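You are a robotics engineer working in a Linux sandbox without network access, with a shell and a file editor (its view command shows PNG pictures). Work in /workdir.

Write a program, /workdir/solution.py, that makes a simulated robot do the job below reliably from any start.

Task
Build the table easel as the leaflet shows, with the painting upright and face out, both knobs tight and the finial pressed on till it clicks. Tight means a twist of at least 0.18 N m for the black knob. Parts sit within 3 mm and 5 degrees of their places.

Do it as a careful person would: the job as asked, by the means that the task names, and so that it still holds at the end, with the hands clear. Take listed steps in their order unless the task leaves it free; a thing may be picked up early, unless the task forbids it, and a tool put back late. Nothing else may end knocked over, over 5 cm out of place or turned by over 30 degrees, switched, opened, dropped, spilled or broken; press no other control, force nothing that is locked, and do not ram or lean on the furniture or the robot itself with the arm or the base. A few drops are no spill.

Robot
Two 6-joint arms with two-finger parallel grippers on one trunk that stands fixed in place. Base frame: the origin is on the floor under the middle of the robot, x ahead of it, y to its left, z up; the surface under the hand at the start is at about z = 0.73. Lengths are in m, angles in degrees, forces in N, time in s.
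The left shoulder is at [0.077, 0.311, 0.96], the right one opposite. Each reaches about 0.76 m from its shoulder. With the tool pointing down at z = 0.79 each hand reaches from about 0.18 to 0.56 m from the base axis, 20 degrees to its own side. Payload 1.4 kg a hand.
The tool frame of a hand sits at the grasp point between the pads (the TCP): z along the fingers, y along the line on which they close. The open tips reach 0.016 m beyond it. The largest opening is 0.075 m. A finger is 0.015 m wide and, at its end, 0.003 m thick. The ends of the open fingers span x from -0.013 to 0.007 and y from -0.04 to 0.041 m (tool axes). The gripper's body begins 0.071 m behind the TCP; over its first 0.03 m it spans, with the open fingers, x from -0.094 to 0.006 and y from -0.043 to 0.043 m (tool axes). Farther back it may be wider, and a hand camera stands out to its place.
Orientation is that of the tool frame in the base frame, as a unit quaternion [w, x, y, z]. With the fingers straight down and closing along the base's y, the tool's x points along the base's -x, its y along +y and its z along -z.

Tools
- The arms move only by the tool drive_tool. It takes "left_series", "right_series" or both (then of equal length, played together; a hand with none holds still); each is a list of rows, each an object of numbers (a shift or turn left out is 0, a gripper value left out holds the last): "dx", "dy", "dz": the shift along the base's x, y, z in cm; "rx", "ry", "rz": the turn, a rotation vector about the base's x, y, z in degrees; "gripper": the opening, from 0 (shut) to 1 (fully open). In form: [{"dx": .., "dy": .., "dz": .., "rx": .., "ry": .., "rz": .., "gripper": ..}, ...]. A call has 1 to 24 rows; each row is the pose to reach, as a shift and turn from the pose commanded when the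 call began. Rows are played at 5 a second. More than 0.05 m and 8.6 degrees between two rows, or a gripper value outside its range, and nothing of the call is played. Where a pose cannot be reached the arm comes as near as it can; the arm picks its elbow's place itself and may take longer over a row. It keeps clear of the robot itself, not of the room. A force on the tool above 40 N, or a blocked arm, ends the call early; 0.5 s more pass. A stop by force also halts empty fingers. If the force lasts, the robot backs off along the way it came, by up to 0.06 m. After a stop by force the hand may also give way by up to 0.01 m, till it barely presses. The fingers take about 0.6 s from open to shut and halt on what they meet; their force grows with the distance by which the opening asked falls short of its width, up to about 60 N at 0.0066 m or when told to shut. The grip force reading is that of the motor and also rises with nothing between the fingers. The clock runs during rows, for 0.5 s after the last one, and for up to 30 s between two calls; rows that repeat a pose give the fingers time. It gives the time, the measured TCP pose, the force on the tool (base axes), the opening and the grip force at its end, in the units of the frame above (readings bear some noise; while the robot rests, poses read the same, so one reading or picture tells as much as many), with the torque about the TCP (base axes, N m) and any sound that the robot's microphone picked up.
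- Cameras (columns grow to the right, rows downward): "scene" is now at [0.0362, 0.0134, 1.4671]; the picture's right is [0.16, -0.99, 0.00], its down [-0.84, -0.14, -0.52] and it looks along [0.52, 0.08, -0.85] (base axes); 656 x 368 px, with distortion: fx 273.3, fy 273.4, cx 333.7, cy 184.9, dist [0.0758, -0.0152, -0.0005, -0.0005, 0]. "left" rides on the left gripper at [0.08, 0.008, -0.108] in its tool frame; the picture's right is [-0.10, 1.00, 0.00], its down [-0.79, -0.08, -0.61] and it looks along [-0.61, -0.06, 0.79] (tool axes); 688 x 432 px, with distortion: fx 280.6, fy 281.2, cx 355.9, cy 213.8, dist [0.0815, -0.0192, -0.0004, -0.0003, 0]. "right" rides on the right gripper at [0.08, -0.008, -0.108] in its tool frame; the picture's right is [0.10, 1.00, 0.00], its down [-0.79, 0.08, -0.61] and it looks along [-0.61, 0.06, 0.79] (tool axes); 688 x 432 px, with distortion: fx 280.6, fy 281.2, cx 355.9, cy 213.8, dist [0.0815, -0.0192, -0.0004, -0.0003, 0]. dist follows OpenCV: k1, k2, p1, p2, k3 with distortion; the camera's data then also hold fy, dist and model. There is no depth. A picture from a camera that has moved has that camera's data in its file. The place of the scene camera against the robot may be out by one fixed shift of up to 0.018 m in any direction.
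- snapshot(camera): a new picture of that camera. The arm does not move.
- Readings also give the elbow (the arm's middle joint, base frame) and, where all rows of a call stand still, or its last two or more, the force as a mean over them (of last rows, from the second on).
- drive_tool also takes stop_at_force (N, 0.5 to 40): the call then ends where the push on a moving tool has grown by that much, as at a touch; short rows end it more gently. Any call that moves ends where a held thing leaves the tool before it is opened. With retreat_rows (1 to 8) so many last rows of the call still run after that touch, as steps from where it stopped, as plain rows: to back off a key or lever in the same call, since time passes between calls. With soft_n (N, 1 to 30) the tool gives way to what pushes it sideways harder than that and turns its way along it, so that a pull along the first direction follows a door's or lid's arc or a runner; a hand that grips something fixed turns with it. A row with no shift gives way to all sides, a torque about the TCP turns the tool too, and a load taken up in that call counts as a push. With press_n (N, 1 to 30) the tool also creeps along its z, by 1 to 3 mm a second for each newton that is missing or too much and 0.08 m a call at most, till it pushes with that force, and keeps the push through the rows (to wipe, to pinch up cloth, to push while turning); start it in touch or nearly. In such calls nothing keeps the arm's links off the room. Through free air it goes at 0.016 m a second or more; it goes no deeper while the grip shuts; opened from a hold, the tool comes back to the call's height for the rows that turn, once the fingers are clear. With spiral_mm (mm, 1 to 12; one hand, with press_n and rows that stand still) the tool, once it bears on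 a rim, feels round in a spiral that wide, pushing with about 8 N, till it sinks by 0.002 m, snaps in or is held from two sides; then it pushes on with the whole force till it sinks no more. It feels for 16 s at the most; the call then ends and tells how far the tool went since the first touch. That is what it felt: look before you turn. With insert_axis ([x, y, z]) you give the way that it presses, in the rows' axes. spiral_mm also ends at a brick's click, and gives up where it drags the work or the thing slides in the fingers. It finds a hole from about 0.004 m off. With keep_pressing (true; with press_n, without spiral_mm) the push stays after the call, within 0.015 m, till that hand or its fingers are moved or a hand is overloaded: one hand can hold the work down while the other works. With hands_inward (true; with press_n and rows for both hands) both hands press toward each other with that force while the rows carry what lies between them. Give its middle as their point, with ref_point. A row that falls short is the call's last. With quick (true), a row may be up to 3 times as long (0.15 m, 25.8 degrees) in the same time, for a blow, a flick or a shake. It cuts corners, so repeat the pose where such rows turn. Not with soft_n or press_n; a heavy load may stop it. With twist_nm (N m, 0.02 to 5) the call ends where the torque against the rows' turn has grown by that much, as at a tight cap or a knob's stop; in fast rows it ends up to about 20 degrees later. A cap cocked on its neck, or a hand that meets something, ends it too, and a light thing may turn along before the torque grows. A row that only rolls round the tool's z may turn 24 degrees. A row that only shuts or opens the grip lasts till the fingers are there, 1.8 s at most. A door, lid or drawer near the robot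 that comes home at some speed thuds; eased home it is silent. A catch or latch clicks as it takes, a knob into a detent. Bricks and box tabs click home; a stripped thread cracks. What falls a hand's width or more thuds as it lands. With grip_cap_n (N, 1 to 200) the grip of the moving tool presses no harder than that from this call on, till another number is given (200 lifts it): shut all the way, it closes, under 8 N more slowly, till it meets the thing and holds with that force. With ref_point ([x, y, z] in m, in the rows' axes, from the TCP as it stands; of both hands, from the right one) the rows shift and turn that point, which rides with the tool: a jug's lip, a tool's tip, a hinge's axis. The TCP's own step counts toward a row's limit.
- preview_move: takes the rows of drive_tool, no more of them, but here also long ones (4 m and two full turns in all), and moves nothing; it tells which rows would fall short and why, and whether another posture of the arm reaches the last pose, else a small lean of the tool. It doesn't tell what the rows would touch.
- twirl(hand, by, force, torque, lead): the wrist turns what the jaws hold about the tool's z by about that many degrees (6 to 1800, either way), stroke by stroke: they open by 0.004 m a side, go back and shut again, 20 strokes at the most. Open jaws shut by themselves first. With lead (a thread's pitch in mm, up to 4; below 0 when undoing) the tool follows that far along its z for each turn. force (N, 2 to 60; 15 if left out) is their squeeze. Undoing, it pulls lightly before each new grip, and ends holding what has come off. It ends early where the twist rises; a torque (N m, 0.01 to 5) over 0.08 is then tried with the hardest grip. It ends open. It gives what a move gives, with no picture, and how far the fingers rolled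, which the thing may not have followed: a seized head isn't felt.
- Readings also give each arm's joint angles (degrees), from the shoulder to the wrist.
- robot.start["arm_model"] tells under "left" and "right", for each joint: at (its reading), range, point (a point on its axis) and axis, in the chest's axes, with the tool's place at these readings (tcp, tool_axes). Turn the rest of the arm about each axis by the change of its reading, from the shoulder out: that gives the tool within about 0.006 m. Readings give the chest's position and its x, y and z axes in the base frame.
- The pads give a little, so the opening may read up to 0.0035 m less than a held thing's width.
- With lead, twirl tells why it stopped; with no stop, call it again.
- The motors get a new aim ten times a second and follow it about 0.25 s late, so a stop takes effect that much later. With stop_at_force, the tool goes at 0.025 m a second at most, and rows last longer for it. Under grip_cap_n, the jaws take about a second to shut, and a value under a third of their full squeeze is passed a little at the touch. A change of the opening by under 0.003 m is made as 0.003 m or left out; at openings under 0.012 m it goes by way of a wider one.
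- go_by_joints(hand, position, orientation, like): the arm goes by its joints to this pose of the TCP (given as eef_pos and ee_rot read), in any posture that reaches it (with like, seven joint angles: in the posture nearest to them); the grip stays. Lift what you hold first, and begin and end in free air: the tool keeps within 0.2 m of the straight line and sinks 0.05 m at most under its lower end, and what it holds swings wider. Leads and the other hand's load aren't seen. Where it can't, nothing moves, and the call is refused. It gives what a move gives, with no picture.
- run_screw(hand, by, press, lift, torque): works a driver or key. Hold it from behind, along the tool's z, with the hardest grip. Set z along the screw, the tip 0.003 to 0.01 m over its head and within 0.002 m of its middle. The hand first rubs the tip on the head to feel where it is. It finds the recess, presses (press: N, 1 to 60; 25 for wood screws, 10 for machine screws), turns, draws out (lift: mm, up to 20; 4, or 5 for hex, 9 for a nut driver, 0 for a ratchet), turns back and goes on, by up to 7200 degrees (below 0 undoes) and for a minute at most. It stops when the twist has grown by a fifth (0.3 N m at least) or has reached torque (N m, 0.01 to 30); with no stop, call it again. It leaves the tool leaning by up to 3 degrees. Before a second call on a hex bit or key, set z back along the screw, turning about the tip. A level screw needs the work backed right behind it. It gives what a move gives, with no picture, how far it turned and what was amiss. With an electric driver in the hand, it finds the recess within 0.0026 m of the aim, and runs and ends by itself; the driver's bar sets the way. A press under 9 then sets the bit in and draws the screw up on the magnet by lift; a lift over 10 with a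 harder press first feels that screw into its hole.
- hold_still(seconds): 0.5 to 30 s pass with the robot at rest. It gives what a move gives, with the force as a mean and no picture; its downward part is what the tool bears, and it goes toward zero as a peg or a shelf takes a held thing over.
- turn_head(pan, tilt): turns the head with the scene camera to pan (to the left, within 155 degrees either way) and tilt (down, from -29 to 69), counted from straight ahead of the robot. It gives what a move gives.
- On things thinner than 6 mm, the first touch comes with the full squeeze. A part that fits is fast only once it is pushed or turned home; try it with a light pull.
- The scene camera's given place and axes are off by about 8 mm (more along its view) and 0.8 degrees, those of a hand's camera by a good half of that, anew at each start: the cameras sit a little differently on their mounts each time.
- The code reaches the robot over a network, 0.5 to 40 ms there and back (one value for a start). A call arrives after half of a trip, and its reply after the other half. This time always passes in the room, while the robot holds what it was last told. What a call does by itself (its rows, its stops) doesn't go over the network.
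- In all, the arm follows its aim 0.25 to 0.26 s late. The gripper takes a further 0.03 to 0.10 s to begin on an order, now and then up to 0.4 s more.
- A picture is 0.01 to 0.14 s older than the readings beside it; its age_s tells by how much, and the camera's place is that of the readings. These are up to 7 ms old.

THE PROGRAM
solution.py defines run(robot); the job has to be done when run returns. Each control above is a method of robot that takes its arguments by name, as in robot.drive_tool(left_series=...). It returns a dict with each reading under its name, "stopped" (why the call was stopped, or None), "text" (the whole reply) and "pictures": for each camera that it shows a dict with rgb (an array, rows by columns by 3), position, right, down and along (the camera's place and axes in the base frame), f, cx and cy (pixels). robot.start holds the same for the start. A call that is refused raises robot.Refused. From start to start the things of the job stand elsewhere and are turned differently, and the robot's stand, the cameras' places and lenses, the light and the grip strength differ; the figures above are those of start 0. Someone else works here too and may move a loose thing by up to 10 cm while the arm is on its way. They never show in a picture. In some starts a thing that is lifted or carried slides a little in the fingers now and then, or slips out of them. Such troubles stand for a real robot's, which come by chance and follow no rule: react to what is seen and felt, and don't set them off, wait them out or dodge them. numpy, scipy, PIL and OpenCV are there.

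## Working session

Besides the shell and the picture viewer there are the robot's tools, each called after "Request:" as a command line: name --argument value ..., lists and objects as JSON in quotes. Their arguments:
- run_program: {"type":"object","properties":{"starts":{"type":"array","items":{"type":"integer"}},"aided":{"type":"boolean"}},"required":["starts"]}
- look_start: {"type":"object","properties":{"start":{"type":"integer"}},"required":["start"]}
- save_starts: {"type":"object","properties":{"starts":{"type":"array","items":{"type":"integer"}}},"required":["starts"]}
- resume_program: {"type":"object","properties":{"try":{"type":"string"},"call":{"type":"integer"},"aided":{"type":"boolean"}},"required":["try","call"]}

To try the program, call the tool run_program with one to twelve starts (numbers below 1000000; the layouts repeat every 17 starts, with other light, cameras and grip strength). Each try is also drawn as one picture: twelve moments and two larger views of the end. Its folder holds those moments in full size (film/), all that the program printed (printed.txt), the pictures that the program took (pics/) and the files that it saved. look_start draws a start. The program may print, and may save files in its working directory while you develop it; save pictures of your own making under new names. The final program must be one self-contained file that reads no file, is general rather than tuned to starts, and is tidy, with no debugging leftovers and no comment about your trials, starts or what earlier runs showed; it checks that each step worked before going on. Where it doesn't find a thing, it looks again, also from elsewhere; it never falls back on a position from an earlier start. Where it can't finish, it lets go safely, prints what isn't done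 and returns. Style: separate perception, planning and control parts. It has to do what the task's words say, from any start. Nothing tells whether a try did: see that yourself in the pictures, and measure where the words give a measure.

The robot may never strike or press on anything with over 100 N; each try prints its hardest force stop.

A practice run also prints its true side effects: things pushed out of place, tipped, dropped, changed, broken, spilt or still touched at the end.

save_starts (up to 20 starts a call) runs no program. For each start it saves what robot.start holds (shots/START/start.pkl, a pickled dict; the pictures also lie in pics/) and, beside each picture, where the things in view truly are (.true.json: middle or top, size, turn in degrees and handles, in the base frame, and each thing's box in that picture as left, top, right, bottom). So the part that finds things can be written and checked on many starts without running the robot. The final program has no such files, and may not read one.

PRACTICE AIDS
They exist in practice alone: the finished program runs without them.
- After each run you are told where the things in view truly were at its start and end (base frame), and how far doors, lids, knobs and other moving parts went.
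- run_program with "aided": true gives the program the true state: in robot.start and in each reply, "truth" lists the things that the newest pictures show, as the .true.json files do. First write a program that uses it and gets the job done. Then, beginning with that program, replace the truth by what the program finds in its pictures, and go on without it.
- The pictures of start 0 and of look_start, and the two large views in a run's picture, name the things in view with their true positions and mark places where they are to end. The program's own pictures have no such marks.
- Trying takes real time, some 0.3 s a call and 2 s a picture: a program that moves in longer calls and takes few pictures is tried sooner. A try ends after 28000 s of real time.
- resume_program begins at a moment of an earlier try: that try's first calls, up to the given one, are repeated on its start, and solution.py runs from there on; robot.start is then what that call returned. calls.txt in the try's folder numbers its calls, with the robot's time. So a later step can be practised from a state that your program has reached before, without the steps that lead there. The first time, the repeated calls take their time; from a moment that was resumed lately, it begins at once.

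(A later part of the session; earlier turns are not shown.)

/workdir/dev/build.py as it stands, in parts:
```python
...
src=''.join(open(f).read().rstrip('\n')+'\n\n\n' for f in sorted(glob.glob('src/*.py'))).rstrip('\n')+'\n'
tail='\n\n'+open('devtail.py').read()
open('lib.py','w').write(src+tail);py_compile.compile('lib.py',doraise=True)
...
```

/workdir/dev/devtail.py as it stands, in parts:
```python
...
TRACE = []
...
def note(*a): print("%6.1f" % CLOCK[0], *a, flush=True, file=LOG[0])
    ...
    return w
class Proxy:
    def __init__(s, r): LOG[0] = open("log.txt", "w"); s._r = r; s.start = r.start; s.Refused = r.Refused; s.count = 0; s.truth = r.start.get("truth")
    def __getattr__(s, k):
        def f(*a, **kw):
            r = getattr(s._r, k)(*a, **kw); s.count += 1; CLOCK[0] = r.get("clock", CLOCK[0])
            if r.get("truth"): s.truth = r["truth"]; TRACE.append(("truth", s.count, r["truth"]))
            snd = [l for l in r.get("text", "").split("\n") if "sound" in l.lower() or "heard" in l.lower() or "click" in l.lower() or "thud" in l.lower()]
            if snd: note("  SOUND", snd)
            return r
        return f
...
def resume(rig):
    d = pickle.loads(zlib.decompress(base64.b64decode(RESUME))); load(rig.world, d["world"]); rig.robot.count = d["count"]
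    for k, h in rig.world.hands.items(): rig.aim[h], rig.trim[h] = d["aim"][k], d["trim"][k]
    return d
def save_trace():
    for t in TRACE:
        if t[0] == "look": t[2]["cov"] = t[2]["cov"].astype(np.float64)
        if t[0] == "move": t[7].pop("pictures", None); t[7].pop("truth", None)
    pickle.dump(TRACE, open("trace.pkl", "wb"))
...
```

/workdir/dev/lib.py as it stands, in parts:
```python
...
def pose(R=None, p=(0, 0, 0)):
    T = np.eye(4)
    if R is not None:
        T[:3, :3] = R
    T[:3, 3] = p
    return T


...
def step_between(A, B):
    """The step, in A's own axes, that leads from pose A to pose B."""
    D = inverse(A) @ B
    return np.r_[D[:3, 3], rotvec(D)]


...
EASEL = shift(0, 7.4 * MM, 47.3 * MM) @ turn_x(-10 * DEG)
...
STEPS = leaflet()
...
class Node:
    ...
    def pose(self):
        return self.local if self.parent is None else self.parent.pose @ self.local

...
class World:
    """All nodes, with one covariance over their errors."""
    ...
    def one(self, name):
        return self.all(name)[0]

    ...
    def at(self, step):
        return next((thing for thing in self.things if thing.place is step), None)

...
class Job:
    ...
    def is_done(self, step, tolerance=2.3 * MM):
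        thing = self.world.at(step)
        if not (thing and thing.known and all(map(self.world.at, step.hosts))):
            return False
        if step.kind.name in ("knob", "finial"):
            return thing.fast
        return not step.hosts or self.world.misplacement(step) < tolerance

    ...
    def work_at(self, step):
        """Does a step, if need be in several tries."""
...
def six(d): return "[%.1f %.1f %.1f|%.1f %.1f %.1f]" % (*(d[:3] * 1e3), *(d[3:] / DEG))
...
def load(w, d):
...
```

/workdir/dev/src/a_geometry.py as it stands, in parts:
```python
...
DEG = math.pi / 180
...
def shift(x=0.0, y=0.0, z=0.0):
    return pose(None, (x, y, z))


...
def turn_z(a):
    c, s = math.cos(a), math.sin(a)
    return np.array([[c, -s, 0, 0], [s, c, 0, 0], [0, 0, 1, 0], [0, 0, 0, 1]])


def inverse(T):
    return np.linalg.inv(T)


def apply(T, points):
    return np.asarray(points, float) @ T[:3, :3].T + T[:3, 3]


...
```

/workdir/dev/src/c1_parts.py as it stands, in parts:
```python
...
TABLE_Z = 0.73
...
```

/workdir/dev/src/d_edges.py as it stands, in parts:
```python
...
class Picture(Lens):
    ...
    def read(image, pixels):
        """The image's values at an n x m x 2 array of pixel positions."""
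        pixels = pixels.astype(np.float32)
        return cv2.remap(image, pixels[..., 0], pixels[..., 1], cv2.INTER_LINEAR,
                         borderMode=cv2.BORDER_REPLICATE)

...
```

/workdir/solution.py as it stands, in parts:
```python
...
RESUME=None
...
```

```bash
cd /workdir/runs; for r in 027_start20 027_start22 027_start33; do echo == $r; ls $r | grep -v cp0; grep -n -E "STEP|SETBACK|placed|FINAL" $r/log.txt | cut -c1-130; done
```

```text
== 027_start20
calls.txt
film.png
log.txt
printed.txt
solution.py
1:   0.0 STEP base
111: 136.1 STEP mast
153: 209.3   placed [-0.0 -0.1 -0.5|-0.3 0.0 0.1] 0.8
155: 209.3 STEP left upright
190: 279.2   placed [-0.1 0.2 0.1|-0.2 0.1 0.2] 0.6
192: 279.2 STEP right upright
229: 353.8   placed [0.1 0.5 -0.2|0.0 0.0 0.1] 0.5
231: 353.8 STEP left peg
268: 426.7   placed [-0.0 -0.2 0.2|-0.2 -0.3 0.0] 0.3
270: 426.7 STEP right peg
328: 516.8   placed [0.0 -0.1 0.9|-0.2 -0.1 -0.0] 0.7
330: 516.8 STEP ledge
379: 639.7   placed [0.5 0.5 -0.2|-0.0 -0.0 -0.2] 0.6
381: 639.7 STEP painting
414: 684.8   placed [0.5 0.2 -0.0|-0.3 -0.4 -0.1] 0.5
416: 684.8 STEP holder
460: 768.1   placed [1.8 1.0 -0.6|-0.4 0.1 0.0] 0.8
462: 768.1 STEP rail
489: 813.4   placed [0.5 1.2 0.6|-0.5 -0.0 -0.7] 0.7
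491: 813.4 STEP left collar
567: 911.0 SETBACK the left collar does not go in
568: 911.0 STEP left collar
593: 941.6   placed [1.3 -0.2 0.2|0.2 -0.1 0.4] 0.5
595: 941.6 STEP right collar
621: 979.5   placed [-0.5 1.3 0.4|-0.3 0.0 0.2] 0.5
623: 979.5 STEP left knob
652:1030.9   placed [-0.3 1.1 6.2|-0.1 -0.4 0.0] 6.3
742:1307.3 STEP right knob
776:1372.4 SETBACK the left arm was stopped: out of reach, approached as far as the arm can: row 5 (row 5: the arm would meet the 
777:1372.4 STEP right knob
802:1398.9   placed [-0.6 0.8 6.2|-0.1 -0.3 0.2] 6.2
882:1668.2 SETBACK the left arm was stopped: out of reach, approached as far as the arm can: row 11 (row 11: the arm would meet th
883:1668.2 STEP right knob
900:1694.3 STEP finial
940:1756.4   placed [-0.2 1.9 0.8|-0.5 -0.1 0.4] 0.6
961:1789.0 STEP right peg
963:1789.0 SETBACK no hand can reach the right peg
964:1789.0 STEP right peg
966:1789.0 SETBACK no hand can reach the right peg
967:1789.0 STEP right peg
969:1789.0 SETBACK no hand can reach the right peg
970:1789.0 STEP right peg
972:1789.0 SETBACK no hand can reach the right peg
973:1789.0 STEP right peg
975:1789.0 SETBACK no hand can reach the right peg
976:1789.0 STEP right peg
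978:1789.0 SETBACK no hand can reach the right peg
979:1789.0 STEP right peg
981:1789.0 SETBACK no hand can reach the right peg
983:1800.2 FINAL mast [-0.1 0.4 0.9|-0.3 0.1 0.5] 1.4
984:1800.2 FINAL left upright [0.3 0.3 -0.3|-0.2 -0.0 0.5] 0.9
985:1800.2 FINAL right upright [0.2 0.5 0.0|-0.1 -0.3 0.2] 0.9
986:1800.2 FINAL left peg [0.1 -0.1 0.3|-0.3 -0.2 -0.0] 0.5
987:1800.2 FINAL right peg [1.4 0.8 5.6|-0.2 0.1 -0.0] 5.3
988:1800.2 FINAL ledge [-0.3 1.0 -0.5|1.2 0.0 0.0] 0.6
989:1800.2 FINAL painting [-0.4 0.1 -0.8|-0.1 0.1 0.2] 0.6
990:1800.2 FINAL holder [0.0 2.1 -0.3|0.2 -0.1 0.1] 1.4
991:1800.2 FINAL rail [-0.0 1.6 0.4|-0.3 0.0 -0.0] 0.8
992:1800.2 FINAL left collar [0.1 1.6 0.4|-0.3 0.1 0.5] 0.9
993:1800.2 FINAL right collar [-0.2 1.5 0.4|-0.3 -0.5 0.1] 1.0
994:1800.2 FINAL left knob [0.2 1.3 0.7|-0.0 0.5 -0.5] 1.0
995:1800.2 FINAL right knob [-0.9 0.7 0.7|-0.6 0.3 0.5] 0.7
996:1800.2 FINAL finial [-0.1 1.8 0.8|-0.4 -0.1 0.3] 0.4
== 027_start22
calls.txt
film.png
log.txt
printed.txt
solution.py
1:   0.0 STEP base
107: 124.3 STEP mast
143: 181.0   placed [-0.0 -0.2 -0.1|-0.4 0.0 -0.0] 0.6
145: 181.0 STEP left upright
197: 252.8   placed [-0.2 0.1 0.4|-0.2 0.0 -0.4] 0.7
199: 252.8 STEP right upright
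229: 305.5   placed [0.3 0.0 0.3|-0.3 0.0 -0.0] 0.9
231: 305.5 STEP left peg
279: 384.2   placed [0.2 -0.2 0.2|-0.6 0.1 0.1] 0.3
281: 384.2 STEP right peg
321: 464.1   placed [-0.1 -0.6 0.2|-0.1 -0.0 -0.0] 0.4
323: 464.1 STEP ledge
365: 556.8   placed [0.0 0.5 -0.1|-0.1 0.1 0.3] 0.4
367: 556.8 STEP painting
377: 582.8 SETBACK the painting slipped out of the fingers
378: 582.8 STEP painting
410: 666.0 SETBACK the painting is another way round than it seemed
411: 666.0 STEP painting
418: 679.6 SETBACK the painting is another way round than it seemed
419: 679.6 STEP painting
463: 744.0 SETBACK the painting is another way round than it seemed
464: 744.0 STEP painting
469: 751.8 SETBACK the painting is another way round than it seemed
470: 751.8 STEP painting
488: 784.4 SETBACK the painting is another way round than it seemed
489: 784.4 STEP painting
545: 851.6   placed [-1.1 1.9 -0.8|0.7 -0.3 0.4] 4.4
546: 851.6 SETBACK the painting is not at its place
547: 851.6 STEP holder
584: 921.5   placed [0.9 1.3 -0.3|-0.4 -0.0 0.1] 1.3
586: 921.5 STEP rail
613: 968.8   placed [0.6 1.0 0.3|-0.3 0.1 -0.5] 0.7
615: 968.8 STEP left collar
648:1021.2   placed [-0.5 0.1 0.3|-0.1 -0.1 0.3] 0.6
650:1021.2 STEP right collar
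700:1104.9   placed [-2.0 0.6 0.7|-0.3 -0.5 0.3] 1.1
702:1104.9 STEP left knob
741:1169.0   placed [-0.9 0.6 6.5|0.4 -0.4 -0.2] 6.3
839:1462.4 STEP right knob
874:1518.7   placed [-1.2 0.7 6.4|-0.3 -0.5 0.3] 6.2
974:1812.6 STEP finial
1018:1887.2   placed [-0.8 1.9 1.0|-0.4 -0.1 0.1] 1.0
1033:1907.1 STEP right peg
1035:1907.1 SETBACK no hand can reach the right peg
1036:1907.1 STEP right peg
1038:1907.1 SETBACK no hand can reach the right peg
1039:1907.1 STEP right peg
1041:1907.1 SETBACK no hand can reach the right peg
1042:1907.1 STEP right peg
1044:1907.1 SETBACK no hand can reach the right peg
1045:1907.1 STEP right peg
1047:1907.1 SETBACK no hand can reach the right peg
1048:1907.1 STEP right peg
1050:1907.1 SETBACK no hand can reach the right peg
1051:1907.1 STEP right peg
1053:1907.1 SETBACK no hand can reach the right peg
1055:1917.2 FINAL mast [-0.5 -0.5 0.3|-0.4 -0.0 -0.0] 0.8
1056:1917.2 FINAL left upright [-0.3 -0.4 -0.1|-0.2 -0.1 0.2] 0.6
1057:1917.2 FINAL right upright [0.0 0.4 0.2|-0.1 -0.2 0.2] 0.7
1058:1917.2 FINAL left peg [-0.6 0.4 0.3|-0.6 -0.1 0.1] 0.6
1059:1917.2 FINAL right peg [-0.8 -0.4 4.1|-0.2 0.0 0.0] 3.7
1060:1917.2 FINAL ledge [-0.5 0.9 -0.5|1.8 -0.2 0.2] 0.9
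1061:1917.2 FINAL painting [-1.7 0.9 -1.5|-0.0 0.1 1.0] 2.5
1062:1917.2 FINAL holder [-1.0 1.3 -0.4|0.4 -0.0 -0.0] 1.0
1063:1917.2 FINAL rail [-1.2 0.6 0.4|-0.1 -0.1 0.5] 0.5
1064:1917.2 FINAL left collar [-0.9 1.5 0.5|-0.4 -0.0 0.3] 1.3
1065:1917.2 FINAL right collar [-1.2 1.2 0.5|-0.6 -0.3 0.3] 0.6
1066:1917.2 FINAL left knob [-0.4 -0.1 0.5|0.1 -0.3 -0.6] 0.9
1067:1917.2 FINAL right knob [-1.5 0.4 0.8|-0.1 -0.1 0.4] 0.9
1068:1917.2 FINAL finial [-0.8 1.9 1.0|-0.4 -0.1 0.1] 1.0
== 027_start33
calls.txt
film.png
log.txt
printed.txt
solution.py
1:   0.0 STEP base
112: 156.0 STEP mast
188: 267.8   placed [-0.0 -0.2 -0.5|-0.3 -0.1 -0.1] 0.7
190: 267.8 STEP left upright
238: 339.8   placed [-0.3 -0.1 0.1|-0.4 -0.0 0.2] 0.9
240: 339.8 STEP right upright
288: 402.6   placed [-0.1 -0.0 0.1|-0.3 -0.0 0.2] 0.6
290: 402.6 STEP left peg
332: 474.4   placed [-0.2 -0.4 0.0|-0.3 -0.3 0.0] 0.3
334: 474.4 STEP right peg
371: 544.2   placed [-0.5 0.1 1.0|-0.3 -0.2 -0.0] 1.0
373: 544.2 STEP ledge
413: 653.2   placed [-0.5 0.4 0.1|-0.1 -0.1 -0.4] 0.3
415: 653.2 STEP painting
455: 707.1   placed [0.3 -0.1 -0.9|-0.4 0.2 0.1] 1.3
457: 707.1 STEP holder
497: 794.1   placed [-1.5 1.3 -1.0|-0.3 -0.2 0.2] 1.2
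499: 794.1 STEP rail
526: 842.9   placed [-0.3 1.2 0.0|-0.3 -0.1 -0.5] 0.2
528: 842.9 STEP left collar
554: 885.5   placed [0.4 0.4 0.2|-0.3 0.0 0.4] 1.0
556: 885.5 STEP right collar
581: 925.5   placed [-1.4 0.8 0.4|-0.3 -0.3 -0.5] 0.5
583: 925.5 STEP left knob
614: 975.9   placed [-0.3 1.1 6.3|-0.1 -0.1 0.3] 6.1
703:1244.7 STEP right knob
739:1305.2   placed [-0.4 0.5 6.4|-0.0 -0.1 -0.6] 6.3
831:1590.4 STEP finial
835:1605.7 SETBACK the finial had to be pushed within reach
836:1605.7 STEP finial
908:1748.7   placed [-0.2 1.6 0.7|-0.2 -0.1 -0.2] 0.6
924:1782.4 FINAL mast [-0.1 -0.1 0.4|-0.4 -0.2 -0.1] 0.9
925:1782.4 FINAL left upright [-0.3 -0.2 -0.5|-0.2 0.1 -0.1] 0.5
926:1782.4 FINAL right upright [-0.4 -0.2 0.2|-0.2 0.1 -0.6] 0.4
927:1782.4 FINAL left peg [-0.3 0.1 1.0|-0.5 -0.1 0.0] 1.1
928:1782.4 FINAL right peg [-0.1 0.0 2.5|-0.3 0.2 -0.0] 2.5
929:1782.4 FINAL ledge [-0.4 0.6 -0.4|0.4 -0.1 -0.1] 0.4
930:1782.4 FINAL painting [0.5 0.5 -0.7|0.1 -0.2 -0.2] 0.9
931:1782.4 FINAL holder [-0.1 2.0 -0.3|0.2 -0.0 -0.3] 1.2
932:1782.4 FINAL rail [-0.3 1.4 0.3|-0.2 -0.1 -0.4] 0.7
933:1782.4 FINAL left collar [0.1 0.4 0.3|-0.5 -0.2 0.5] 0.8
934:1782.4 FINAL right collar [-0.0 1.2 0.4|-0.5 -0.4 -0.8] 0.6
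935:1782.4 FINAL left knob [-0.1 0.6 0.7|0.2 0.4 0.1] 1.2
936:1782.4 FINAL right knob [-0.2 0.4 0.9|0.3 -0.3 -1.3] 0.8
937:1782.4 FINAL finial [-0.3 1.7 0.7|-0.1 0.0 -0.2] 0.6
```

```bash
cd /workdir/dev; cat > pegtrack.py <<'E'
import sys,glob,pickle
from lib import *
for run in sys.argv[1:]:
    print(run)
    tags={int(l.split()[2] if l.split()[1]=='CHECKPOINT' else l.split()[1]):' '.join(l.split()[3:]) for l in open(f'../runs/{run}/log.txt') if 'CHECKPOINT' in l}
    for f in sorted(glob.glob(f'../runs/{run}/cp*.pkl')):
        d=pickle.load(open(f,'rb')); w=load(World(),d['world']); b=w.one('base')
        out=[]
        for st in STEPS[4:7]:
            t=w.at(st)
            if t: out.append(six(step_between(b.pose@EASEL@st.place,t.pose)))
        if out: print(d['count'],tags.get(d['count']),*out)
E
python pegtrack.py 027_start20 027_start22 | cut -c1-150; sed -n 300,380p ../runs/027_start20/log.txt | cut -c1-210
```

```text
027_start20
206 left peg [-0.0 -0.2 0.2|-0.2 -0.3 0.0]
220 holding right peg [-0.1 -0.1 0.1|-0.4 -0.4 0.0]
254 right peg [-0.0 -0.0 0.3|-0.3 -0.2 -0.0] [0.0 -0.1 0.9|-0.2 -0.1 -0.0]
298 holding ledge [-0.0 -0.0 0.3|-0.3 -0.2 -0.0] [0.0 -0.1 0.9|-0.1 -0.1 -0.0]
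316 ledge [-0.0 -0.0 0.3|-0.3 -0.2 -0.0] [-0.0 -0.1 0.9|-0.1 -0.1 -0.0] [0.5 0.5 -0.2|-0.0 -0.0 -0.2]
328 holding painting [-0.0 -0.0 0.3|-0.3 -0.2 -0.0] [-0.0 -0.1 0.9|-0.1 -0.1 -0.0] [0.5 0.5 -0.2|-0.0 -0.0 -0.2]
344 painting [-0.0 -0.0 0.3|-0.3 -0.2 -0.0] [-0.0 -0.1 0.9|-0.1 -0.1 -0.0] [0.5 0.4 -0.2|0.1 -0.0 -0.2]
367 holding holder [-0.0 -0.0 0.3|-0.3 -0.2 -0.0] [-0.0 -0.1 0.9|-0.1 -0.1 -0.0] [0.5 0.4 -0.2|0.1 -0.0 -0.2]
392 holder [-0.0 -0.0 0.3|-0.3 -0.2 -0.0] [0.0 -0.1 0.9|-0.2 -0.1 -0.0] [0.4 0.5 -0.3|0.1 -0.0 -0.2]
404 holding rail [-0.0 -0.0 0.3|-0.3 -0.2 -0.0] [0.0 -0.1 0.9|-0.2 -0.1 -0.0] [0.4 0.5 -0.3|0.1 -0.0 -0.2]
421 rail [-0.0 -0.0 0.3|-0.3 -0.2 -0.0] [0.0 -0.1 1.0|-0.2 -0.1 -0.0] [0.3 0.6 -0.4|0.0 0.0 -0.2]
433 holding left collar [-0.0 -0.0 0.3|-0.3 -0.2 -0.0] [0.0 -0.1 1.0|-0.2 -0.1 -0.0] [0.3 0.6 -0.4|0.0 0.0 -0.2]
491 holding left collar [-0.1 -0.0 0.3|-0.3 -0.2 -0.0] [0.0 -0.1 1.0|-0.2 -0.1 -0.0] [0.4 0.6 -0.3|0.1 0.0 -0.2]
510 left collar [-0.1 -0.0 0.3|-0.3 -0.2 -0.0] [0.0 -0.1 1.0|-0.2 -0.1 -0.0] [0.3 0.8 -0.7|1.0 -0.0 0.3]
521 holding right collar [-0.1 -0.0 0.3|-0.3 -0.2 -0.0] [0.0 -0.1 1.0|-0.2 -0.1 -0.0] [0.3 0.8 -0.7|1.1 -0.0 0.3]
536 right collar [-0.1 -0.0 0.3|-0.3 -0.2 -0.0] [0.0 -0.1 1.0|-0.2 -0.1 -0.0] [0.2 0.8 -0.6|1.2 0.0 0.2]
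549 holding left knob [-0.1 -0.0 0.3|-0.3 -0.2 -0.0] [0.0 -0.1 1.0|-0.2 -0.0 -0.0] [0.2 0.8 -0.6|1.2 0.0 0.2]
568 threaded [-0.0 -0.0 0.3|-0.3 -0.2 -0.0] [0.0 -0.1 1.0|-0.2 -0.0 -0.0] [-0.1 0.9 -0.5|1.6 -0.1 0.1]
652 left knob [-0.1 -0.0 0.3|-0.3 -0.2 -0.0] [0.0 -0.1 1.0|-0.2 -0.0 -0.0] [-0.1 0.8 -0.5|1.5 -0.1 0.0]
665 holding right knob [-0.1 -0.0 0.3|-0.3 -0.2 -0.0] [0.0 -0.1 1.0|-0.2 -0.0 -0.0] [-0.1 0.8 -0.5|1.5 -0.1 0.0]
686 holding right knob [-0.1 -0.0 0.3|-0.3 -0.2 -0.0] [0.0 -0.1 1.0|-0.2 -0.0 -0.0] [-0.2 0.8 -0.5|1.5 -0.1 -0.0]
706 threaded [-0.0 -0.0 0.3|-0.3 -0.2 -0.0] [0.0 -0.1 1.0|-0.2 -0.0 -0.0] [-0.2 0.9 -0.4|1.5 -0.1 -0.0]
794 threaded [-0.0 -0.0 0.3|-0.3 -0.2 -0.0] [0.0 -0.1 1.0|-0.2 -0.0 -0.0] [-0.2 0.9 -0.4|1.5 -0.1 -0.0]
807 right knob [-0.0 -0.0 0.3|-0.3 -0.2 -0.0] [0.0 -0.1 0.9|-0.1 -0.0 -0.0] [-0.2 1.0 -0.5|1.4 -0.1 -0.1]
819 holding finial [-0.0 -0.0 0.3|-0.3 -0.2 -0.0] [0.0 -0.1 0.9|-0.1 -0.0 -0.0] [-0.2 1.1 -0.6|1.4 -0.1 -0.1]
845 finial [-0.0 -0.0 0.3|-0.3 -0.2 -0.0] [0.0 -0.1 0.9|-0.2 -0.0 -0.0] [-0.3 1.0 -0.3|1.4 0.1 -0.0]
868 end [0.1 -0.1 0.3|-0.3 -0.2 -0.0] [1.4 0.8 5.6|-0.2 0.1 -0.0] [-0.3 1.0 -0.5|1.2 0.0 0.0]
027_start22
205 left peg [0.2 -0.2 0.2|-0.6 0.1 0.1]
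218 holding right peg [0.2 -0.0 0.1|-0.5 0.1 0.1]
246 right peg [0.1 0.0 -0.0|-0.5 -0.1 0.1] [-0.1 -0.6 0.2|-0.1 -0.0 -0.0]
281 holding ledge [0.1 0.0 -0.0|-0.5 -0.1 0.1] [-0.0 -0.5 0.2|-0.1 0.0 -0.0]
299 ledge [0.1 0.0 -0.1|-0.5 -0.1 0.1] [-0.2 0.3 2.0|-0.4 -0.0 -0.0] [0.0 0.5 -0.1|-0.1 0.1 0.3]
347 holding painting [0.1 0.0 -0.1|-0.5 -0.1 0.1] [-0.2 0.3 2.0|-0.4 -0.0 -0.0] [0.0 0.5 -0.2|-0.1 0.0 0.3]
376 holding painting [0.1 0.1 -0.1|-0.5 -0.0 0.1] [0.2 0.4 1.9|-0.4 0.0 -0.0] [0.1 0.8 -0.3|0.3 -0.0 0.1]
408 holding painting [0.1 0.0 -0.1|-0.5 -0.1 0.1] [0.1 0.3 1.9|-0.3 0.1 -0.1] [-0.1 0.2 0.6|1.9 -0.1 -0.2]
427 holding painting [0.1 0.1 -0.1|-0.5 -0.1 0.1] [0.1 0.3 1.9|-0.3 0.1 -0.1] [-0.2 0.3 0.6|2.2 -0.1 -0.2]
478 holding holder [0.1 0.1 -0.1|-0.5 -0.1 0.1] [0.1 0.3 1.9|-0.3 0.0 -0.0] [-0.6 0.7 0.0|3.3 0.0 -0.2]
496 holder [0.1 0.1 -0.1|-0.5 -0.1 0.1] [0.1 0.3 1.9|-0.3 0.0 -0.0] [-0.5 0.7 0.1|3.3 0.0 -0.2]
509 holding rail [0.1 0.1 -0.1|-0.5 -0.1 0.1] [0.1 0.3 1.9|-0.3 0.0 -0.0] [-0.5 0.7 0.1|3.3 0.0 -0.2]
526 rail [0.1 0.1 -0.1|-0.5 -0.1 0.1] [0.0 0.3 1.9|-0.3 0.0 -0.0] [-0.6 0.8 0.1|3.4 0.0 -0.2]
538 holding left collar [0.1 0.1 -0.1|-0.5 -0.1 0.1] [0.0 0.3 1.9|-0.3 0.0 -0.0] [-0.6 0.8 0.1|3.4 0.0 -0.2]
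558 left collar [0.1 0.1 -0.1|-0.5 -0.1 0.1] [0.0 0.3 1.9|-0.3 0.0 -0.0] [-0.6 0.8 0.1|3.4 0.0 -0.2]
569 holding right collar [0.1 0.1 -0.1|-0.5 -0.1 0.1] [0.0 0.3 1.9|-0.3 0.0 -0.0] [-0.6 0.7 0.1|3.3 -0.0 -0.2]
604 right collar [0.1 0.1 -0.1|-0.5 -0.1 0.1] [0.0 0.3 1.9|-0.3 0.0 -0.0] [-0.6 0.8 0.1|3.3 -0.0 -0.2]
616 holding left knob [0.1 0.1 -0.1|-0.5 -0.1 0.1] [0.0 0.3 1.9|-0.3 0.0 -0.0] [-0.6 0.8 0.1|3.3 -0.0 -0.2]
640 threaded [0.1 0.1 -0.1|-0.5 -0.1 0.1] [0.0 0.3 1.9|-0.3 0.0 -0.0] [-0.6 0.7 0.1|3.3 -0.0 -0.2]
728 left knob [0.1 0.1 -0.1|-0.5 -0.1 0.1] [0.0 0.3 1.9|-0.3 0.0 -0.0] [-0.6 0.7 0.1|3.3 -0.0 -0.2]
739 holding right knob [0.1 0.1 -0.1|-0.5 -0.1 0.1] [0.0 0.3 1.9|-0.3 0.0 -0.0] [-0.6 0.7 0.1|3.3 -0.0 -0.2]
761 threaded [0.1 0.1 -0.1|-0.5 -0.1 0.1] [0.0 0.3 1.9|-0.3 0.0 -0.0] [-0.6 0.7 0.1|3.3 -0.0 -0.2]
867 right knob [0.1 0.1 -0.1|-0.5 -0.1 0.1] [0.0 0.3 1.9|-0.3 0.0 -0.0] [-0.6 0.7 0.1|3.3 -0.0 -0.2]
882 holding finial [0.1 0.1 -0.1|-0.5 -0.1 0.1] [0.0 0.3 1.9|-0.3 0.0 -0.0] [-0.6 0.7 0.1|3.3 -0.0 -0.2]
908 finial [0.1 0.1 -0.1|-0.5 -0.1 0.1] [0.0 0.3 1.9|-0.3 0.0 -0.0] [-0.6 0.7 0.1|3.3 -0.0 -0.2]
927 end [-0.6 0.4 0.3|-0.6 -0.1 0.1] [-0.8 -0.4 4.1|-0.2 0.0 0.0] [-0.5 0.9 -0.5|1.8 -0.2 0.2]
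 487.7   seen height 14.6 off [[0.3, 0.0, 0.6], [-0.1, 0.0, 0.4]] rot [ 0.2 -0.1 -0.5] sd 0.93 F [0.3, 2.5, 2.5] base [299. 120.] -179
 487.7   outlook 0.93 -> 0.83
 490.4   look right #236 7 bad: [] [('peg', 0.8, '[0.1 0.1 1.3|0.1 0.1 -0.1]'), ('upright', 0.6, '[0.4 1.4 -0.3|0.1 -0.1 0.1]')]
 490.4   seen height 14.5 off [[0.0, 0.0, 0.8], [-0.5, 0.0, 0.6]] rot [ 0.2 -0.  -0.7] sd 0.82 F [-0.4, 1.8, 2.0] base [299. 120.] -179
 490.4   outlook 0.82 -> 0.73
 492.9   move to 4.5: height 5.1 off [[0.2, 0.0, 0.4], [0.2, 0.0, 0.3]] rot [ 0.1 -0.3 -0.1] sd 0.92 F [5.4, 3.3, -3.5] base [299. 120.] -179
 492.9   look right #238 7 bad: [] [('peg', 0.58, '[-0.1 -0.4 0.1|0.4 -0.3 -0.0]'), ('upright', 0.66, '[0.5 0.4 0.2|-0.0 -0.0 0.2]')]
 492.9   seen height 5.5 off [[-0.3, 0.0, 0.8], [-0.3, 0.0, 0.4]] rot [ 0.6 -0.3  0. ] sd 0.86 F [5.4, 3.3, -3.5] base [299. 119.] -179
 492.9   outlook 0.86 -> 0.71
 498.0   look right #240 7 bad: [] [('peg', 0.63, '[0.6 0.1 0.5|0.1 0.1 -0.2]'), ('upright', 0.87, '[0.8 0.5 -0.1|0.1 -0.2 -0.0]')]
 498.0   seen height 4.8 off [[-0.4, 0.0, 0.8], [-0.4, 0.0, 0.5]] rot [ 0.5 -0.3  0. ] sd 0.55 F [6.1, 2.4, -1.6] base [298. 119.] -179
 499.9   move to 0.0: height -1.0 off [[-0.3, 0.0, 0.8], [-0.3, 0.0, 0.7]] rot [ 0.2  0.  -0. ] sd 0.66 F [5.8, 2.2, -2.5] base [298. 119.] -179
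 499.9   look right #242 7 bad: [] [('peg', 0.86, '[-0.4 -0.8 -3.5|0.4 -0.3 -0.0]'), ('upright', 0.85, '[0.2 -0.1 0.1|0.0 -0.1 -0.1]')]
 499.9   seen height 2.4 off [[-0.9, 0.0, 1.6], [-0.7, 0.0, 1.2]] rot [0.6 0.1 0.4] sd 4.08 F [5.8, 2.2, -2.5] base [298. 119.] -179
 499.9   outlook 4.08 -> 1.06
 502.5   look right #244 4 bad: [] [('peg', 0.8, '[1.8 1.0 0.4|0.1 0.4 -0.2]'), ('upright', 0.89, '[1.2 0.6 -0.3|0.1 -0.1 0.1]')]
 502.5   seen height 2.4 off [[-0.2, 0.0, 0.8], [-0.2, 0.0, 0.4]] rot [ 0.6  0.  -0. ] sd 0.82 F [6.0, 2.3, -3.1] base [298. 119.] -179
 502.5   outlook 0.82 -> 0.58
 506.6   look right #246 7 bad: [] [('peg', 0.68, '[-0.7 -0.5 0.3|-0.0 -0.3 0.1]'), ('upright', 0.67, '[-0.6 -0.0 0.3|-0.1 0.1 0.1]')]
 506.6   seen height 2.3 off [[-0.5, 0.0, 1.1], [-0.4, 0.0, 0.6]] rot [0.7 0.  0.2] sd 0.55 F [6.4, 2.4, -2.7] base [298. 119.] -179
 508.4   move to 0.0: height -0.7 off [[-0.4, 0.0, 0.9], [-0.4, 0.0, 0.8]] rot [0.2 0.1 0.1] sd 0.65 F [-3.8, 3.7, 1.6] base [298. 119.] -179
 508.4   look right #248 7 bad: [] [('peg', 0.73, '[0.2 0.1 -0.4|-0.5 0.4 -0.0]'), ('upright', 0.86, '[-0.0 -0.2 0.2|-0.1 -0.0 0.1]')]
 508.4   seen height -0.6 off [[0.0, 0.0, 0.4], [-0.2, 0.0, 0.6]] rot [-0.3  0.1 -0.4] sd 0.83 F [-3.8, 3.7, 1.6] base [298. 119.] -179
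 508.4   outlook 0.83 -> 0.70
 513.3   look right #250 4 bad: [] [('peg', 0.8, '[0.8 -0.0 0.5|0.4 0.0 -0.0]'), ('upright', 0.9, '[1.0 0.5 -0.1|0.1 -0.1 0.0]')]
 513.3   seen height -0.6 off [[-0.2, 0.0, 0.6], [-0.5, 0.0, 0.6]] rot [-0.   0.2 -0.4] sd 0.58 F [-4.7, 2.4, 1.0] base [298. 119.] -179
 516.8   look left #253 7 bad: [] [('peg', 0.79, '[0.7 -0.4 0.9|0.1 0.1 -0.2]')]
 516.8   look right #254 4 bad: [] [('peg', 0.89, '[0.2 0.2 0.8|0.1 0.1 -0.0]')]
 516.8   placed [0.0 -0.1 0.9|-0.2 -0.1 -0.0] 0.7
 516.8 CHECKPOINT 254 right peg
 516.8 STEP ledge
 516.8   head #255 21.0 [0.83]
 516.8  route ledge 12.4 left other hand [-47.  -8.  19.] [ 0.71  0.   -0.71] [-0.  1. -0.] [0.234, -0.127, 1.131]
 533.1   look left #259 3 bad: [] [('ledge', 0.91, '[0.3 1.5 0.8|0.2 -0.0 0.2]')]
 533.1   ways [0.91 0.65 0.89 0.57]
 535.2   look left #261 3 bad: [] [('ledge', 0.92, '[0.5 0.0 0.1|0.0 -0.1 -0.2]')]
 535.2   ways [0.92 0.66 0.9  0.56]
 539.0   reach [0.8 -1.0 -1.2|0.0 0.2 -0.2]
 542.7   reach [-1.4 0.9 -0.1|-0.0 -0.0 -0.0]
 543.6   grip 0.0495 0.05 58.4
 545.8   look left #268 3 bad: [] [('ledge', 0.83, '[-0.2 0.2 3.6|0.3 -0.5 -0.0]')]
 545.8   ways [0.91 0.67 0.82 0.63]
 545.8  route ledge 9.8 left other hand [-46.  -8.  17.] [ 0.7  -0.   -0.71] [-0.  1. -0.] [0.234, -0.125, 1.128]
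 556.7   look left #271 1 bad: [] [('ledge', 0.86, '[-1.7 -0.0 0.5|-0.4 0.2 0.2]')]
 562.2   look right #273 4 bad: [] [('ledge', 0.9, '[-3.4 1.9 -0.5|-0.6 1.2 0.6]')]
 564.4   look right #275 4 bad: [] [('ledge', 0.88, '[-0.3 -0.7 -0.9|-0.2 -0.9 0.2]')]
 568.1   reach [-1.4 -1.4 1.4|0.2 -0.0 0.4]
 571.8   reach [0.8 1.3 -1.3|-0.2 -0.0 0.0]
 572.9   grip 0.0495 0.05 58.2
 576.2   look right #283 4 bad: [] [('ledge', 0.91, '[-0.0 0.0 0.4|0.3 -0.0 0.2]')]
 576.2  route ledge 6.8 right other hand [ 6. -8. 11.] [-0.87  0.01  0.5 ] [ 0.    1.   -0.01] [0.322, -0.168, 1.005]
 593.5   look right #288 5 bad: [] [('ledge', 0.86, '[0.1 -0.0 -0.0|0.2 -0.1 0.0]')]
 598.9   look left #290 4 bad: [] [('ledge', 0.94, '[0.2 0.6 -0.9|-0.1 -0.1 -0.1]')]
 601.0   look left #292 4 bad: [] [('ledge', 0.92, '[-0.1 0.2 -0.3|-0.0 -0.0 -0.0]')]
 604.7   reach [-0.0 1.1 -0.2|-0.2 0.1 -0.3]
 605.6   grip 0.0201 0.0206 58.0
 608.9   look left #298 3 bad: [] [('ledge', 0.95, '[0.8 -1.0 -0.3|-0.0 0.3 -1.0]')]
 608.9  route ledge 1.2 left goal [-55. -40.  10.] [-0.4   0.92 -0.  ] [ 0.  0. -1.] [0.299, 0.106, 0.804]
 608.9 CHECKPOINT 298 holding ledge
 615.8   move to 205.0: height 204.1 off [[0.1, -0.1, 0.0], [0.1, -0.4, 0.0]] rot [-0.1  0.  -0.2] sd 2.23 F [-0.1, -1.2, 3.8] base [298. 119.] -179
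 615.8   look left #301 4 bad: [] [('ledge', 0.86, '[0.0 -0.0 -0.0|0.0 -0.0 -0.1]'), ('upright', 0.88, '[1.1 0.5 -0.1|0.0 -0.1 -0.1]'), ('upright', None, '[1.1 0.3 0.2|0.0 -0.1 -0.1]')]
 615.8   look right #302 5 bad: [] [('ledge', 0.93, '[0.0 0.5 -0.0|0.3 0.1 0.2]'), ('upright', 0.83, '[0.1 0.4 -0.2|0.0 0.0 0.0]'), ('upright', None, '[0.1 0.4 -0.2|0.1 0.0 0.0]')]
 615.8   seen height 204.5 off [[-0.5, -0.4, 0.0], [-0.5, -0.2, 0.0]] rot [ 0.1  0.3 -0. ] sd 0.66 F [-0.1, -1.2, 3.8] base [298. 119.] -179
 615.8   outlook 0.66 -> 0.38
 621.9   look right #304 4 bad: [] [('ledge', 0.91, '[0.5 -0.4 0.1|0.1 0.1 -0.1]'), ('upright', 0.75, '[0.8 -0.3 0.1|-0.0 -0.1 -0.0]'), ('upright', 0.77, '[0.8 -0.4 0.3|-0.0 -0.1 -0.0]')]
 621.9   seen height 204.6 off [[-0.4, -0.4, 0.0], [-0.4, -0.4, 0.0]] rot [ 0.1  0.4 -0.1] sd 0.30 F [-0.9, -2.0, 3.2] base [298. 119.] -179
 623.8   move to 199.0: height 198.4 off [[0.7, 0.6, -0.0], [0.6, 0.3, -0.0]] rot [ 0.   0.7 -0.2] sd 0.40 F [-0.9, -1.6, 2.9] base [298. 119.] -179
 625.7   move to 186.0: height 187.3 off [[0.0, 0.2, -0.0], [0.0, 0.3, -0.0]] rot [-0.   0.3 -0. ] sd 0.51 F [0.7, -0.8, 3.6] base [298. 119.] -179
 625.7   look left #307 4 bad: [] [('ledge', 0.81, '[0.1 -0.0 0.1|0.0 -0.0 -0.1]'), ('upright', 0.89, '[0.2 0.3 0.2|0.0 -0.0 -0.0]'), ('upright', None, '[0.2 0.3 0.2|0.0 -0.0 -0.0]')]
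 625.7   look right #308 4 bad: [] [('ledge', 0.93, '[-0.0 0.1 -0.0|0.1 0.0 0.2]'), ('upright', 0.72, '[0.0 -0.1 -0.1|0.0 -0.0 -0.0]'), ('upright', 0.73, '[0.0 -0.2 -0.0|-0.0 -0.0 -0.0]')]
 625.7   seen height 187.1 off [[-0.1, -0.1, 0.0], [-0.1, 0.5, -0.0]] rot [0.  0.2 0.1] sd 0.33 F [0.7, -0.8, 3.6] base [298. 119.] -179
 631.5   move to -2.0: height -0.4 off [[-0.8, 0.4, -0.0], [-0.8, 0.3, -0.0]] rot [ 0.   0.5 -0. ] sd 0.95 F [-1.6, -0.3, 5.6] base [298. 119.] -179
 631.5   look left #310 7 bad: ['peg'] [('ledge', 0.81, '[0.1 0.0 -0.0|0.0 -0.0 -0.2]'), ('upright', 0.83, '[-1.3 -0.2 -0.3|-0.0 0.1 0.2]'), ('upright', None, '[-1.3 0.3 -0.5|-0.0 0.1 0.2]')]
 631.5   seen height -0.1 off [[0.5, 0.7, -0.0], [0.5, -0.1, 0.0]] rot [ 0.1  0.4 -0.4] sd 1.19 F [-1.6, -0.3, 5.6] base [298. 119.] -179
 631.5   outlook 1.19 -> 0.53
 636.1   look right #312 8 bad: [] [('ledge', 0.72, '[0.5 0.5 0.6|0.2 -0.5 0.2]'), ('upright', 0.77, '[0.8 0.0 -0.1|0.0 -0.1 0.1]'), ('upright', 0.76, '[0.8 0.2 0.1|0.0 -0.1 0.1]')]
 636.1   seen height -0.0 off [[0.4, 0.9, -0.0], [0.4, 0.3, -0.0]] rot [ 0.2  0.1 -0.3] sd 0.38 F [-1.3, -0.8, 6.5] base [298. 119.] -179
 639.7   look left #315 6 bad: ['peg'] [('ledge', 0.9, '[-0.5 0.3 -0.7|0.0 0.3 -0.1]')]
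 639.7   look right #316 8 bad: [] [('ledge', 0.73, '[0.2 -0.3 0.5|0.1 0.0 -0.0]')]
 639.7   placed [0.5 0.5 -0.2|-0.0 -0.0 -0.2] 0.6
 639.7 CHECKPOINT 316 ledge
```

```bash
cd /workdir; python - <<'E'
import json,glob
f=sorted(glob.glob('shots/3/pics/*scene*.true.json'))[0]
d=json.load(open(f))
for t in (d if isinstance(d,list) else d.get('things',d))[:30]: print(json.dumps(t)[:230])
E
sed -n 323,366p runs/027_start22/log.txt | cut -c1-200 | grep -v ways | tail -32; grep -n "route peg" runs/027_start2[02]/log.txt runs/027_start33/log.txt| cut -c1-170
```

```text
{"name": "easel base", "centre": [0.412, 0.157, 0.756], "size": [0.2, 0.17, 0.051], "yaw": 179.0, "tilt": 0, "foot_top_z": [0.73, 0.781], "box": [282, 145, 356, 216]}
{"name": "easel upright", "centre": [0.549, 0.309, 0.752], "size": [0.022, 0.016, 0.25], "yaw": -85.0, "tilt": 90, "foot_top_z": [0.744, 0.76], "box": [273, 102, 299, 163]}
{"name": "stop peg", "centre": [0.443, 0.003, 0.749], "size": [0.01, 0.01, 0.048], "yaw": -94.0, "tilt": 90, "foot_top_z": [0.743, 0.755], "box": [369, 173, 377, 188]}
{"name": "brass collar", "centre": [0.496, -0.089, 0.74], "size": [0.02, 0.02, 0.009], "yaw": 161.0, "tilt": 0, "foot_top_z": [0.736, 0.745], "box": [403, 171, 410, 178]}
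{"name": "easel upright", "centre": [0.545, 0.363, 0.752], "size": [0.022, 0.016, 0.25], "yaw": -85.0, "tilt": 90, "foot_top_z": [0.744, 0.76], "box": [256, 99, 284, 161]}
{"name": "stop peg", "centre": [0.439, -0.047, 0.749], "size": [0.01, 0.01, 0.048], "yaw": -94.0, "tilt": 90, "foot_top_z": [0.743, 0.755], "box": [386, 178, 393, 193]}
{"name": "brass collar", "centre": [0.515, -0.157, 0.74], "size": [0.02, 0.02, 0.009], "yaw": -119.0, "tilt": 0, "foot_top_z": [0.736, 0.745], "box": [426, 171, 434, 179]}
{"name": "easel mast", "centre": [0.541, 0.419, 0.752], "size": [0.026, 0.016, 0.252], "yaw": -85.0, "tilt": 90, "foot_top_z": [0.744, 0.76], "box": [238, 96, 271, 158]}
{"name": "easel ledge", "centre": [0.608, 0.645, 0.74], "size": [0.188, 0.05, 0.021], "yaw": 0.0, "tilt": 0, "foot_top_z": [0.73, 0.751], "box": [182, 76, 224, 122]}
{"name": "top rail", "centre": [0.563, 0.525, 0.751], "size": [0.172, 0.032, 0.014], "yaw": 159.0, "tilt": 0, "foot_top_z": [0.744, 0.758], "box": [205, 94, 252, 133]}
{"name": "landscape painting", "centre": [0.53, -0.202, 0.791], "size": [0.17, 0.016, 0.11], "yaw": 176.0, "tilt": 0, "foot_top_z": [0.736, 0.846], "box": [438, 130, 468, 199]}
{"name": "canvas holder", "centre": [0.637, -0.039, 0.746], "size": [0.048, 0.05, 0.02], "yaw": 86.0, "tilt": 180, "foot_top_z": [0.736, 0.756], "box": [389, 126, 407, 144]}
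{"name": "black knob", "centre": [0.588, 0.02, 0.744], "size": [0.028, 0.028, 0.016], "yaw": -49.0, "tilt": 0, "foot_top_z": [0.736, 0.752], "box": [372, 137, 382, 147]}
{"name": "black knob", "centre": [0.602, -0.116, 0.744], "size": [0.028, 0.028, 0.016], "yaw": -71.0, "tilt": 0, "foot_top_z": [0.736, 0.752], "box": [416, 143, 425, 153]}
{"name": "walnut finial", "centre": [0.427, -0.243, 0.743], "size": [0.024, 0.024, 0.037], "yaw": -26.0, "tilt": 105, "foot_top_z": [0.725, 0.761], "box": [450, 201, 464, 213]}
{"name": "red team shirt", "centre": [0.516, -0.389, 0.765], "corners": [[0.526, -0.502, 0.74], [0.624, -0.448, 0.734], [0.538, -0.299, 0.742], [0.407, -0.32, 0.733]], "top_z": 0.859, "own_corners": [[0.436, -0.383, 0.732], [0.515
 501.5   look right #263 2 bad: [] [('ledge', 0.92, '[-0.1 0.1 -0.0|0.0 -0.0 0.1]')]
 505.3   reach [0.0 -0.4 0.0|0.3 -0.1 0.2]
 506.2   grip 0.0495 0.05 50.7
 509.5   look right #269 2 bad: [] [('ledge', 0.9, '[0.7 0.1 0.1|-0.2 0.1 -0.0]')]
 509.5  route ledge 5.8 right other hand [ 5. -8.  7.] [-0.13 -0.    0.99] [-0.  1.  0.] [0.506, -0.015, 1.109]
 512.3   look right #271 3 bad: [] [('ledge', 0.87, '[0.0 0.1 0.0|-0.1 0.0 -0.0]')]
 515.6   look left #273 5 bad: [] [('ledge', 0.89, '[0.3 0.5 -0.2|-0.2 -0.0 -0.1]')]
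 517.5   look left #275 5 bad: [] [('ledge', 0.9, '[0.1 0.4 -0.1|-0.1 -0.0 -0.1]')]
 521.1   reach [-0.1 -0.3 -0.1|0.1 -0.1 -0.0]
 522.0   grip 0.0495 0.05 50.0
 525.3   look left #281 5 bad: [] [('ledge', 0.9, '[0.4 0.3 0.1|0.1 0.0 -0.1]')]
 525.3  route ledge 0.8 left goal [70. -8. 11.] [-0.92 -0.   -0.38] [ 0. -1.  0.] [0.425, 0.053, 0.804]
 525.3 CHECKPOINT 281 holding ledge
 537.3   move to 205.0: height 204.9 off [[1.7, 2.6, -0.0], [1.7, 1.5, -0.0]] rot [ 0.4 -0.3 -0.5] sd 1.26 F [2.3, -9.2, 0.6] base [422.  66.] -168
 537.3   look left #285 3 bad: [] [('ledge', 0.9, '[-0.0 -0.0 -0.0|-0.1 0.0 -0.0]'), ('upright', None, '[0.1 -0.4 -0.4|-0.1 -0.0 -0.0]'), ('upright', 0.86, '[0.1 -0.4 -0.4|-0.1 -0.0 0.0]')]
 537.3   seen height 205.2 off [[1.7, 2.7, -0.0], [1.7, 1.6, -0.0]] rot [ 0.4 -0.2 -0.5] sd 0.66 F [2.3, -9.2, 0.6] base [422.  66.] -168
 537.3   outlook 0.66 -> 0.34
 541.7   look right #287 7 bad: [] [('ledge', 0.68, '[-0.6 0.0 -0.0|-0.0 0.1 0.0]'), ('upright', 0.8, '[-0.8 0.1 0.1|0.0 0.1 0.0]'), ('upright', 0.62, '[-0.8 0.2 -0.2|0.0 0.1 0.0]')]
 541.7   seen height 205.4 off [[1.3, 2.7, -0.0], [1.3, 1.6, -0.0]] rot [ 0.4 -0.2 -0.5] sd 0.28 F [0.7, -9.4, 0.8] base [422.  66.] -168
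 543.7   move to 199.0: height 196.3 off [[1.4, 2.6, -0.0], [1.4, 1.6, -0.0]] rot [ 0.2 -0.3 -0.5] sd 0.43 F [-0.1, -1.7, 2.2] base [422.  66.] -168
 545.6   move to 186.0: height 184.3 off [[0.7, 1.8, -0.0], [0.7, 1.3, -0.0]] rot [ 0.3 -0.2 -0.2] sd 0.55 F [-0.5, -4.3, 1.3] base [422.  66.] -168
 545.6   look left #290 3 bad: [] [('ledge', 0.88, '[0.1 -0.0 -0.0|0.0 -0.0 -0.0]'), ('upright', None, '[-0.2 -0.6 0.1|-0.0 0.0 -0.1]'), ('upright', 0.89, '[-0.2 -0.8 -0.0|-0.0 0.0 -0.1]')]
 545.6   look right #291 7 bad: [] [('ledge', 0.67, '[0.1 0.0 0.2|0.0 0.1 0.1]'), ('upright', 0.82, '[-0.0 -0.3 -0.0|-0.0 -0.0 0.2]'), ('upright', 0.74, '[-0.0 0.2 0.0|0.0 -0.0 0.2]')]
 545.6   seen height 184.3 off [[1.1, 2.4, -0.0], [1.1, 2.0, -0.0]] rot [ 0.4 -0.1 -0.2] sd 0.29 F [-0.5, -4.3, 1.3] base [422.  66.] -168
 552.3   move to -2.0: height -0.3 off [[-0.1, 0.3, -0.0], [-0.1, 0.2, -0.0]] rot [-0.4  0.1 -0. ] sd 0.91 F [-2.3, -1.0, 5.2] base [422.  66.] -168
 552.3   look left #294 9 bad: ['mast'] [('ledge', 0.58, '[0.0 0.1 0.1|0.1 -0.1 -0.1]'), ('upright', None, '[-0.3 -0.3 0.2|0.1 0.1 0.0]'), ('upright', 0.63, '[-0.3 -0.2 0.1|0.0 0.1 0.0]')]
 552.3   look right #295 6 bad: [] [('ledge', 0.85, '[0.1 -0.0 0.0|-0.0 0.1 0.1]'), ('upright', 0.85, '[0.1 0.3 0.0|-0.0 0.0 -0.1]'), ('upright', 0.8, '[0.1 0.1 -0.0|-0.0 0.0 -0.1]')]
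 552.3   seen height -0.4 off [[0.2, 0.3, -0.0], [0.2, 0.4, -0.0]] rot [-0.4 -0.   0.1] sd 0.39 F [-2.3, -1.0, 5.2] base [422.  66.] -168
 556.8   look left #298 9 bad: ['peg'] [('ledge', 0.72, '[-0.7 -0.1 -0.3|0.2 0.1 0.6]')]
 556.8   look right #299 6 bad: [] [('ledge', 0.87, '[0.4 -0.0 -0.1|-0.0 -0.0 -0.0]')]
 556.8   placed [0.0 0.5 -0.1|-0.1 0.1 0.3] 0.4
 556.8 CHECKPOINT 299 ledge
runs/027_start20/log.txt:233: 353.8  route peg 2.8 left goal [ -0.   6. -30.] [ 0.   -0.61  0.79] [ 1. -0. -0.] [0.365, 0.11, 0.799]
runs/027_start20/log.txt:239: 379.1  route peg 1.3 left goal [  0.   5. -31.] [-0.   -0.61  0.79] [ 1. -0. -0.] [0.365, 0.11, 0.799]
runs/027_start20/log.txt:272: 426.7  route peg 3.3 left goal [ -4.   7. -28.] [ 0.3  -0.53  0.79] [ 0.87  0.5  -0.  ] [0.233, 0.109, 0.799]
runs/027_start20/log.txt:279: 455.4  route peg 1.5 left goal [ -4.   8. -28.] [ 0.3  -0.52  0.8 ] [0.87 0.5  0.  ] [0.233, 0.109, 0.799]
runs/027_start22/log.txt:233: 305.5  route peg 2.8 left goal [-0.  6. 30.] [ 0.   -0.61 -0.79] [-1. -0.  0.] [0.489, 0.068, 0.799]
runs/027_start22/log.txt:239: 329.6  route peg 1.3 left goal [-0.  5. 30.] [ 0.   -0.61 -0.79] [-1. -0.  0.] [0.489, 0.068, 0.799]
runs/027_start22/log.txt:283: 384.2  route peg 2.9 left goal [-0.  6. 30.] [ 0.   -0.61 -0.79] [-1. -0.  0.] [0.36, 0.041, 0.799]
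runs/027_start22/log.txt:289: 408.0  route peg 1.3 left goal [ 0.  4. 30.] [ 0.   -0.61 -0.79] [-1. -0.  0.] [0.36, 0.041, 0.799]
runs/027_start33/log.txt:292: 402.6  route peg 2.8 left goal [-0.  6. 30.] [ 0.   -0.61 -0.79] [-1. -0.  0.] [0.486, 0.034, 0.799]
runs/027_start33/log.txt:299: 429.7  route peg 1.3 left goal [-0.  6. 31.] [ 0.   -0.61 -0.79] [-1. -0.  0.] [0.486, 0.034, 0.799]
runs/027_start33/log.txt:336: 474.4  route peg 3.0 left goal [  1.   5. -30.] [-0.16 -0.59  0.79] [ 0.97 -0.26 -0.  ] [0.357, 0.007, 0.799]
runs/027_start33/log.txt:342: 496.4  route peg 1.4 left goal [  2.   6. -30.] [-0.16 -0.59  0.79] [ 0.97 -0.26 -0.  ] [0.357, 0.007, 0.799]
```

```bash
cd /workdir/dev; cat build.py; python - <<'E'
s=open('devtail.py').read()
s=s.replace('''            if r.get("truth"): s.truth = r["truth"]; TRACE.append(("truth", s.count, r["truth"]))
''','''            if r.get("truth"): s.truth = r["truth"]; TRACE.append(("truth", s.count, r["truth"])); tell_truth(s.count, r["truth"])
''')
s=s.replace('class Proxy:','''def tell_truth(count, truth):
    base = [t for t in truth if t["name"] == "easel base"]
    if base:
        B = inverse(shift(*base[0]["centre"][:2], TABLE_Z) @ turn_z(base[0]["yaw"] * DEG) @ EASEL)
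        near = [(t["name"].split()[-1], (apply(B, t["centre"]) * 1e3).round().astype(int).tolist()) for t in truth if t["name"] in ("stop peg", "landscape painting")]
        note("  TRUE #%d" % count, base[0]["centre"][:2], base[0]["yaw"], *[n for n in near if np.abs(n[1][:2]).max() < 90])
class Proxy:''')
open('devtail.py','w').write(s)
E
cat > r6.py <<'E'
def run(robot):
    try:
        job=Job(Proxy(robot));job.world.logged=True
        if RESUME: job.site=resume(job.rig).get('site');job.scouting.surveyed=True
        for step in STEPS[:UPTO]:
            if not job.is_done(step): job.work_at(step)
    except Exception: traceback.print_exc(file=__import__('sys').stdout)
    save_trace()
UPTO=7
E
python build.py r6.py ../runs/027_start20/cp0220.pkl; sed -n 1,3p ../runs/027_start20/calls.txt; grep -c . ../runs/027_start20/calls.txt
```

```text
"""build.py: lib.py only | build.py exp.py [cp.pkl]: dev solution | build.py final: clean solution"""
import glob,sys,py_compile,os,zlib,base64
os.chdir('/workdir/dev')
src=''.join(open(f).read().rstrip('\n')+'\n\n\n' for f in sorted(glob.glob('src/*.py'))).rstrip('\n')+'\n'
tail='\n\n'+open('devtail.py').read()
open('lib.py','w').write(src+tail);py_compile.compile('lib.py',doraise=True)
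a=sys.argv[1:]
if a==['final']:
    import re
    out=''.join(l for l in src.splitlines(True) if not l.rstrip().endswith('# DEV'))
    out=re.sub(r'\n\n\n(?=    )','\n\n',out);out=re.sub(r'\n{4,}','\n\n\n',out)
elif a:
    cp=[f for f in a if f.endswith('.pkl')]
    out=src+tail+'\nRESUME=%r\n'%(base64.b64encode(zlib.compress(open(cp[0],'rb').read())) if cp else None)+''.join('\n\n'+open(f).read() for f in a if f.endswith('.py'))
if a: open('../solution.py','w').write(out);py_compile.compile('../solution.py',doraise=True)
print(src.count('\n'),'lines')
3610 lines
1 2.5 s drive_tool
2 4.5 s drive_tool
3 5.8 s turn_head
868
```

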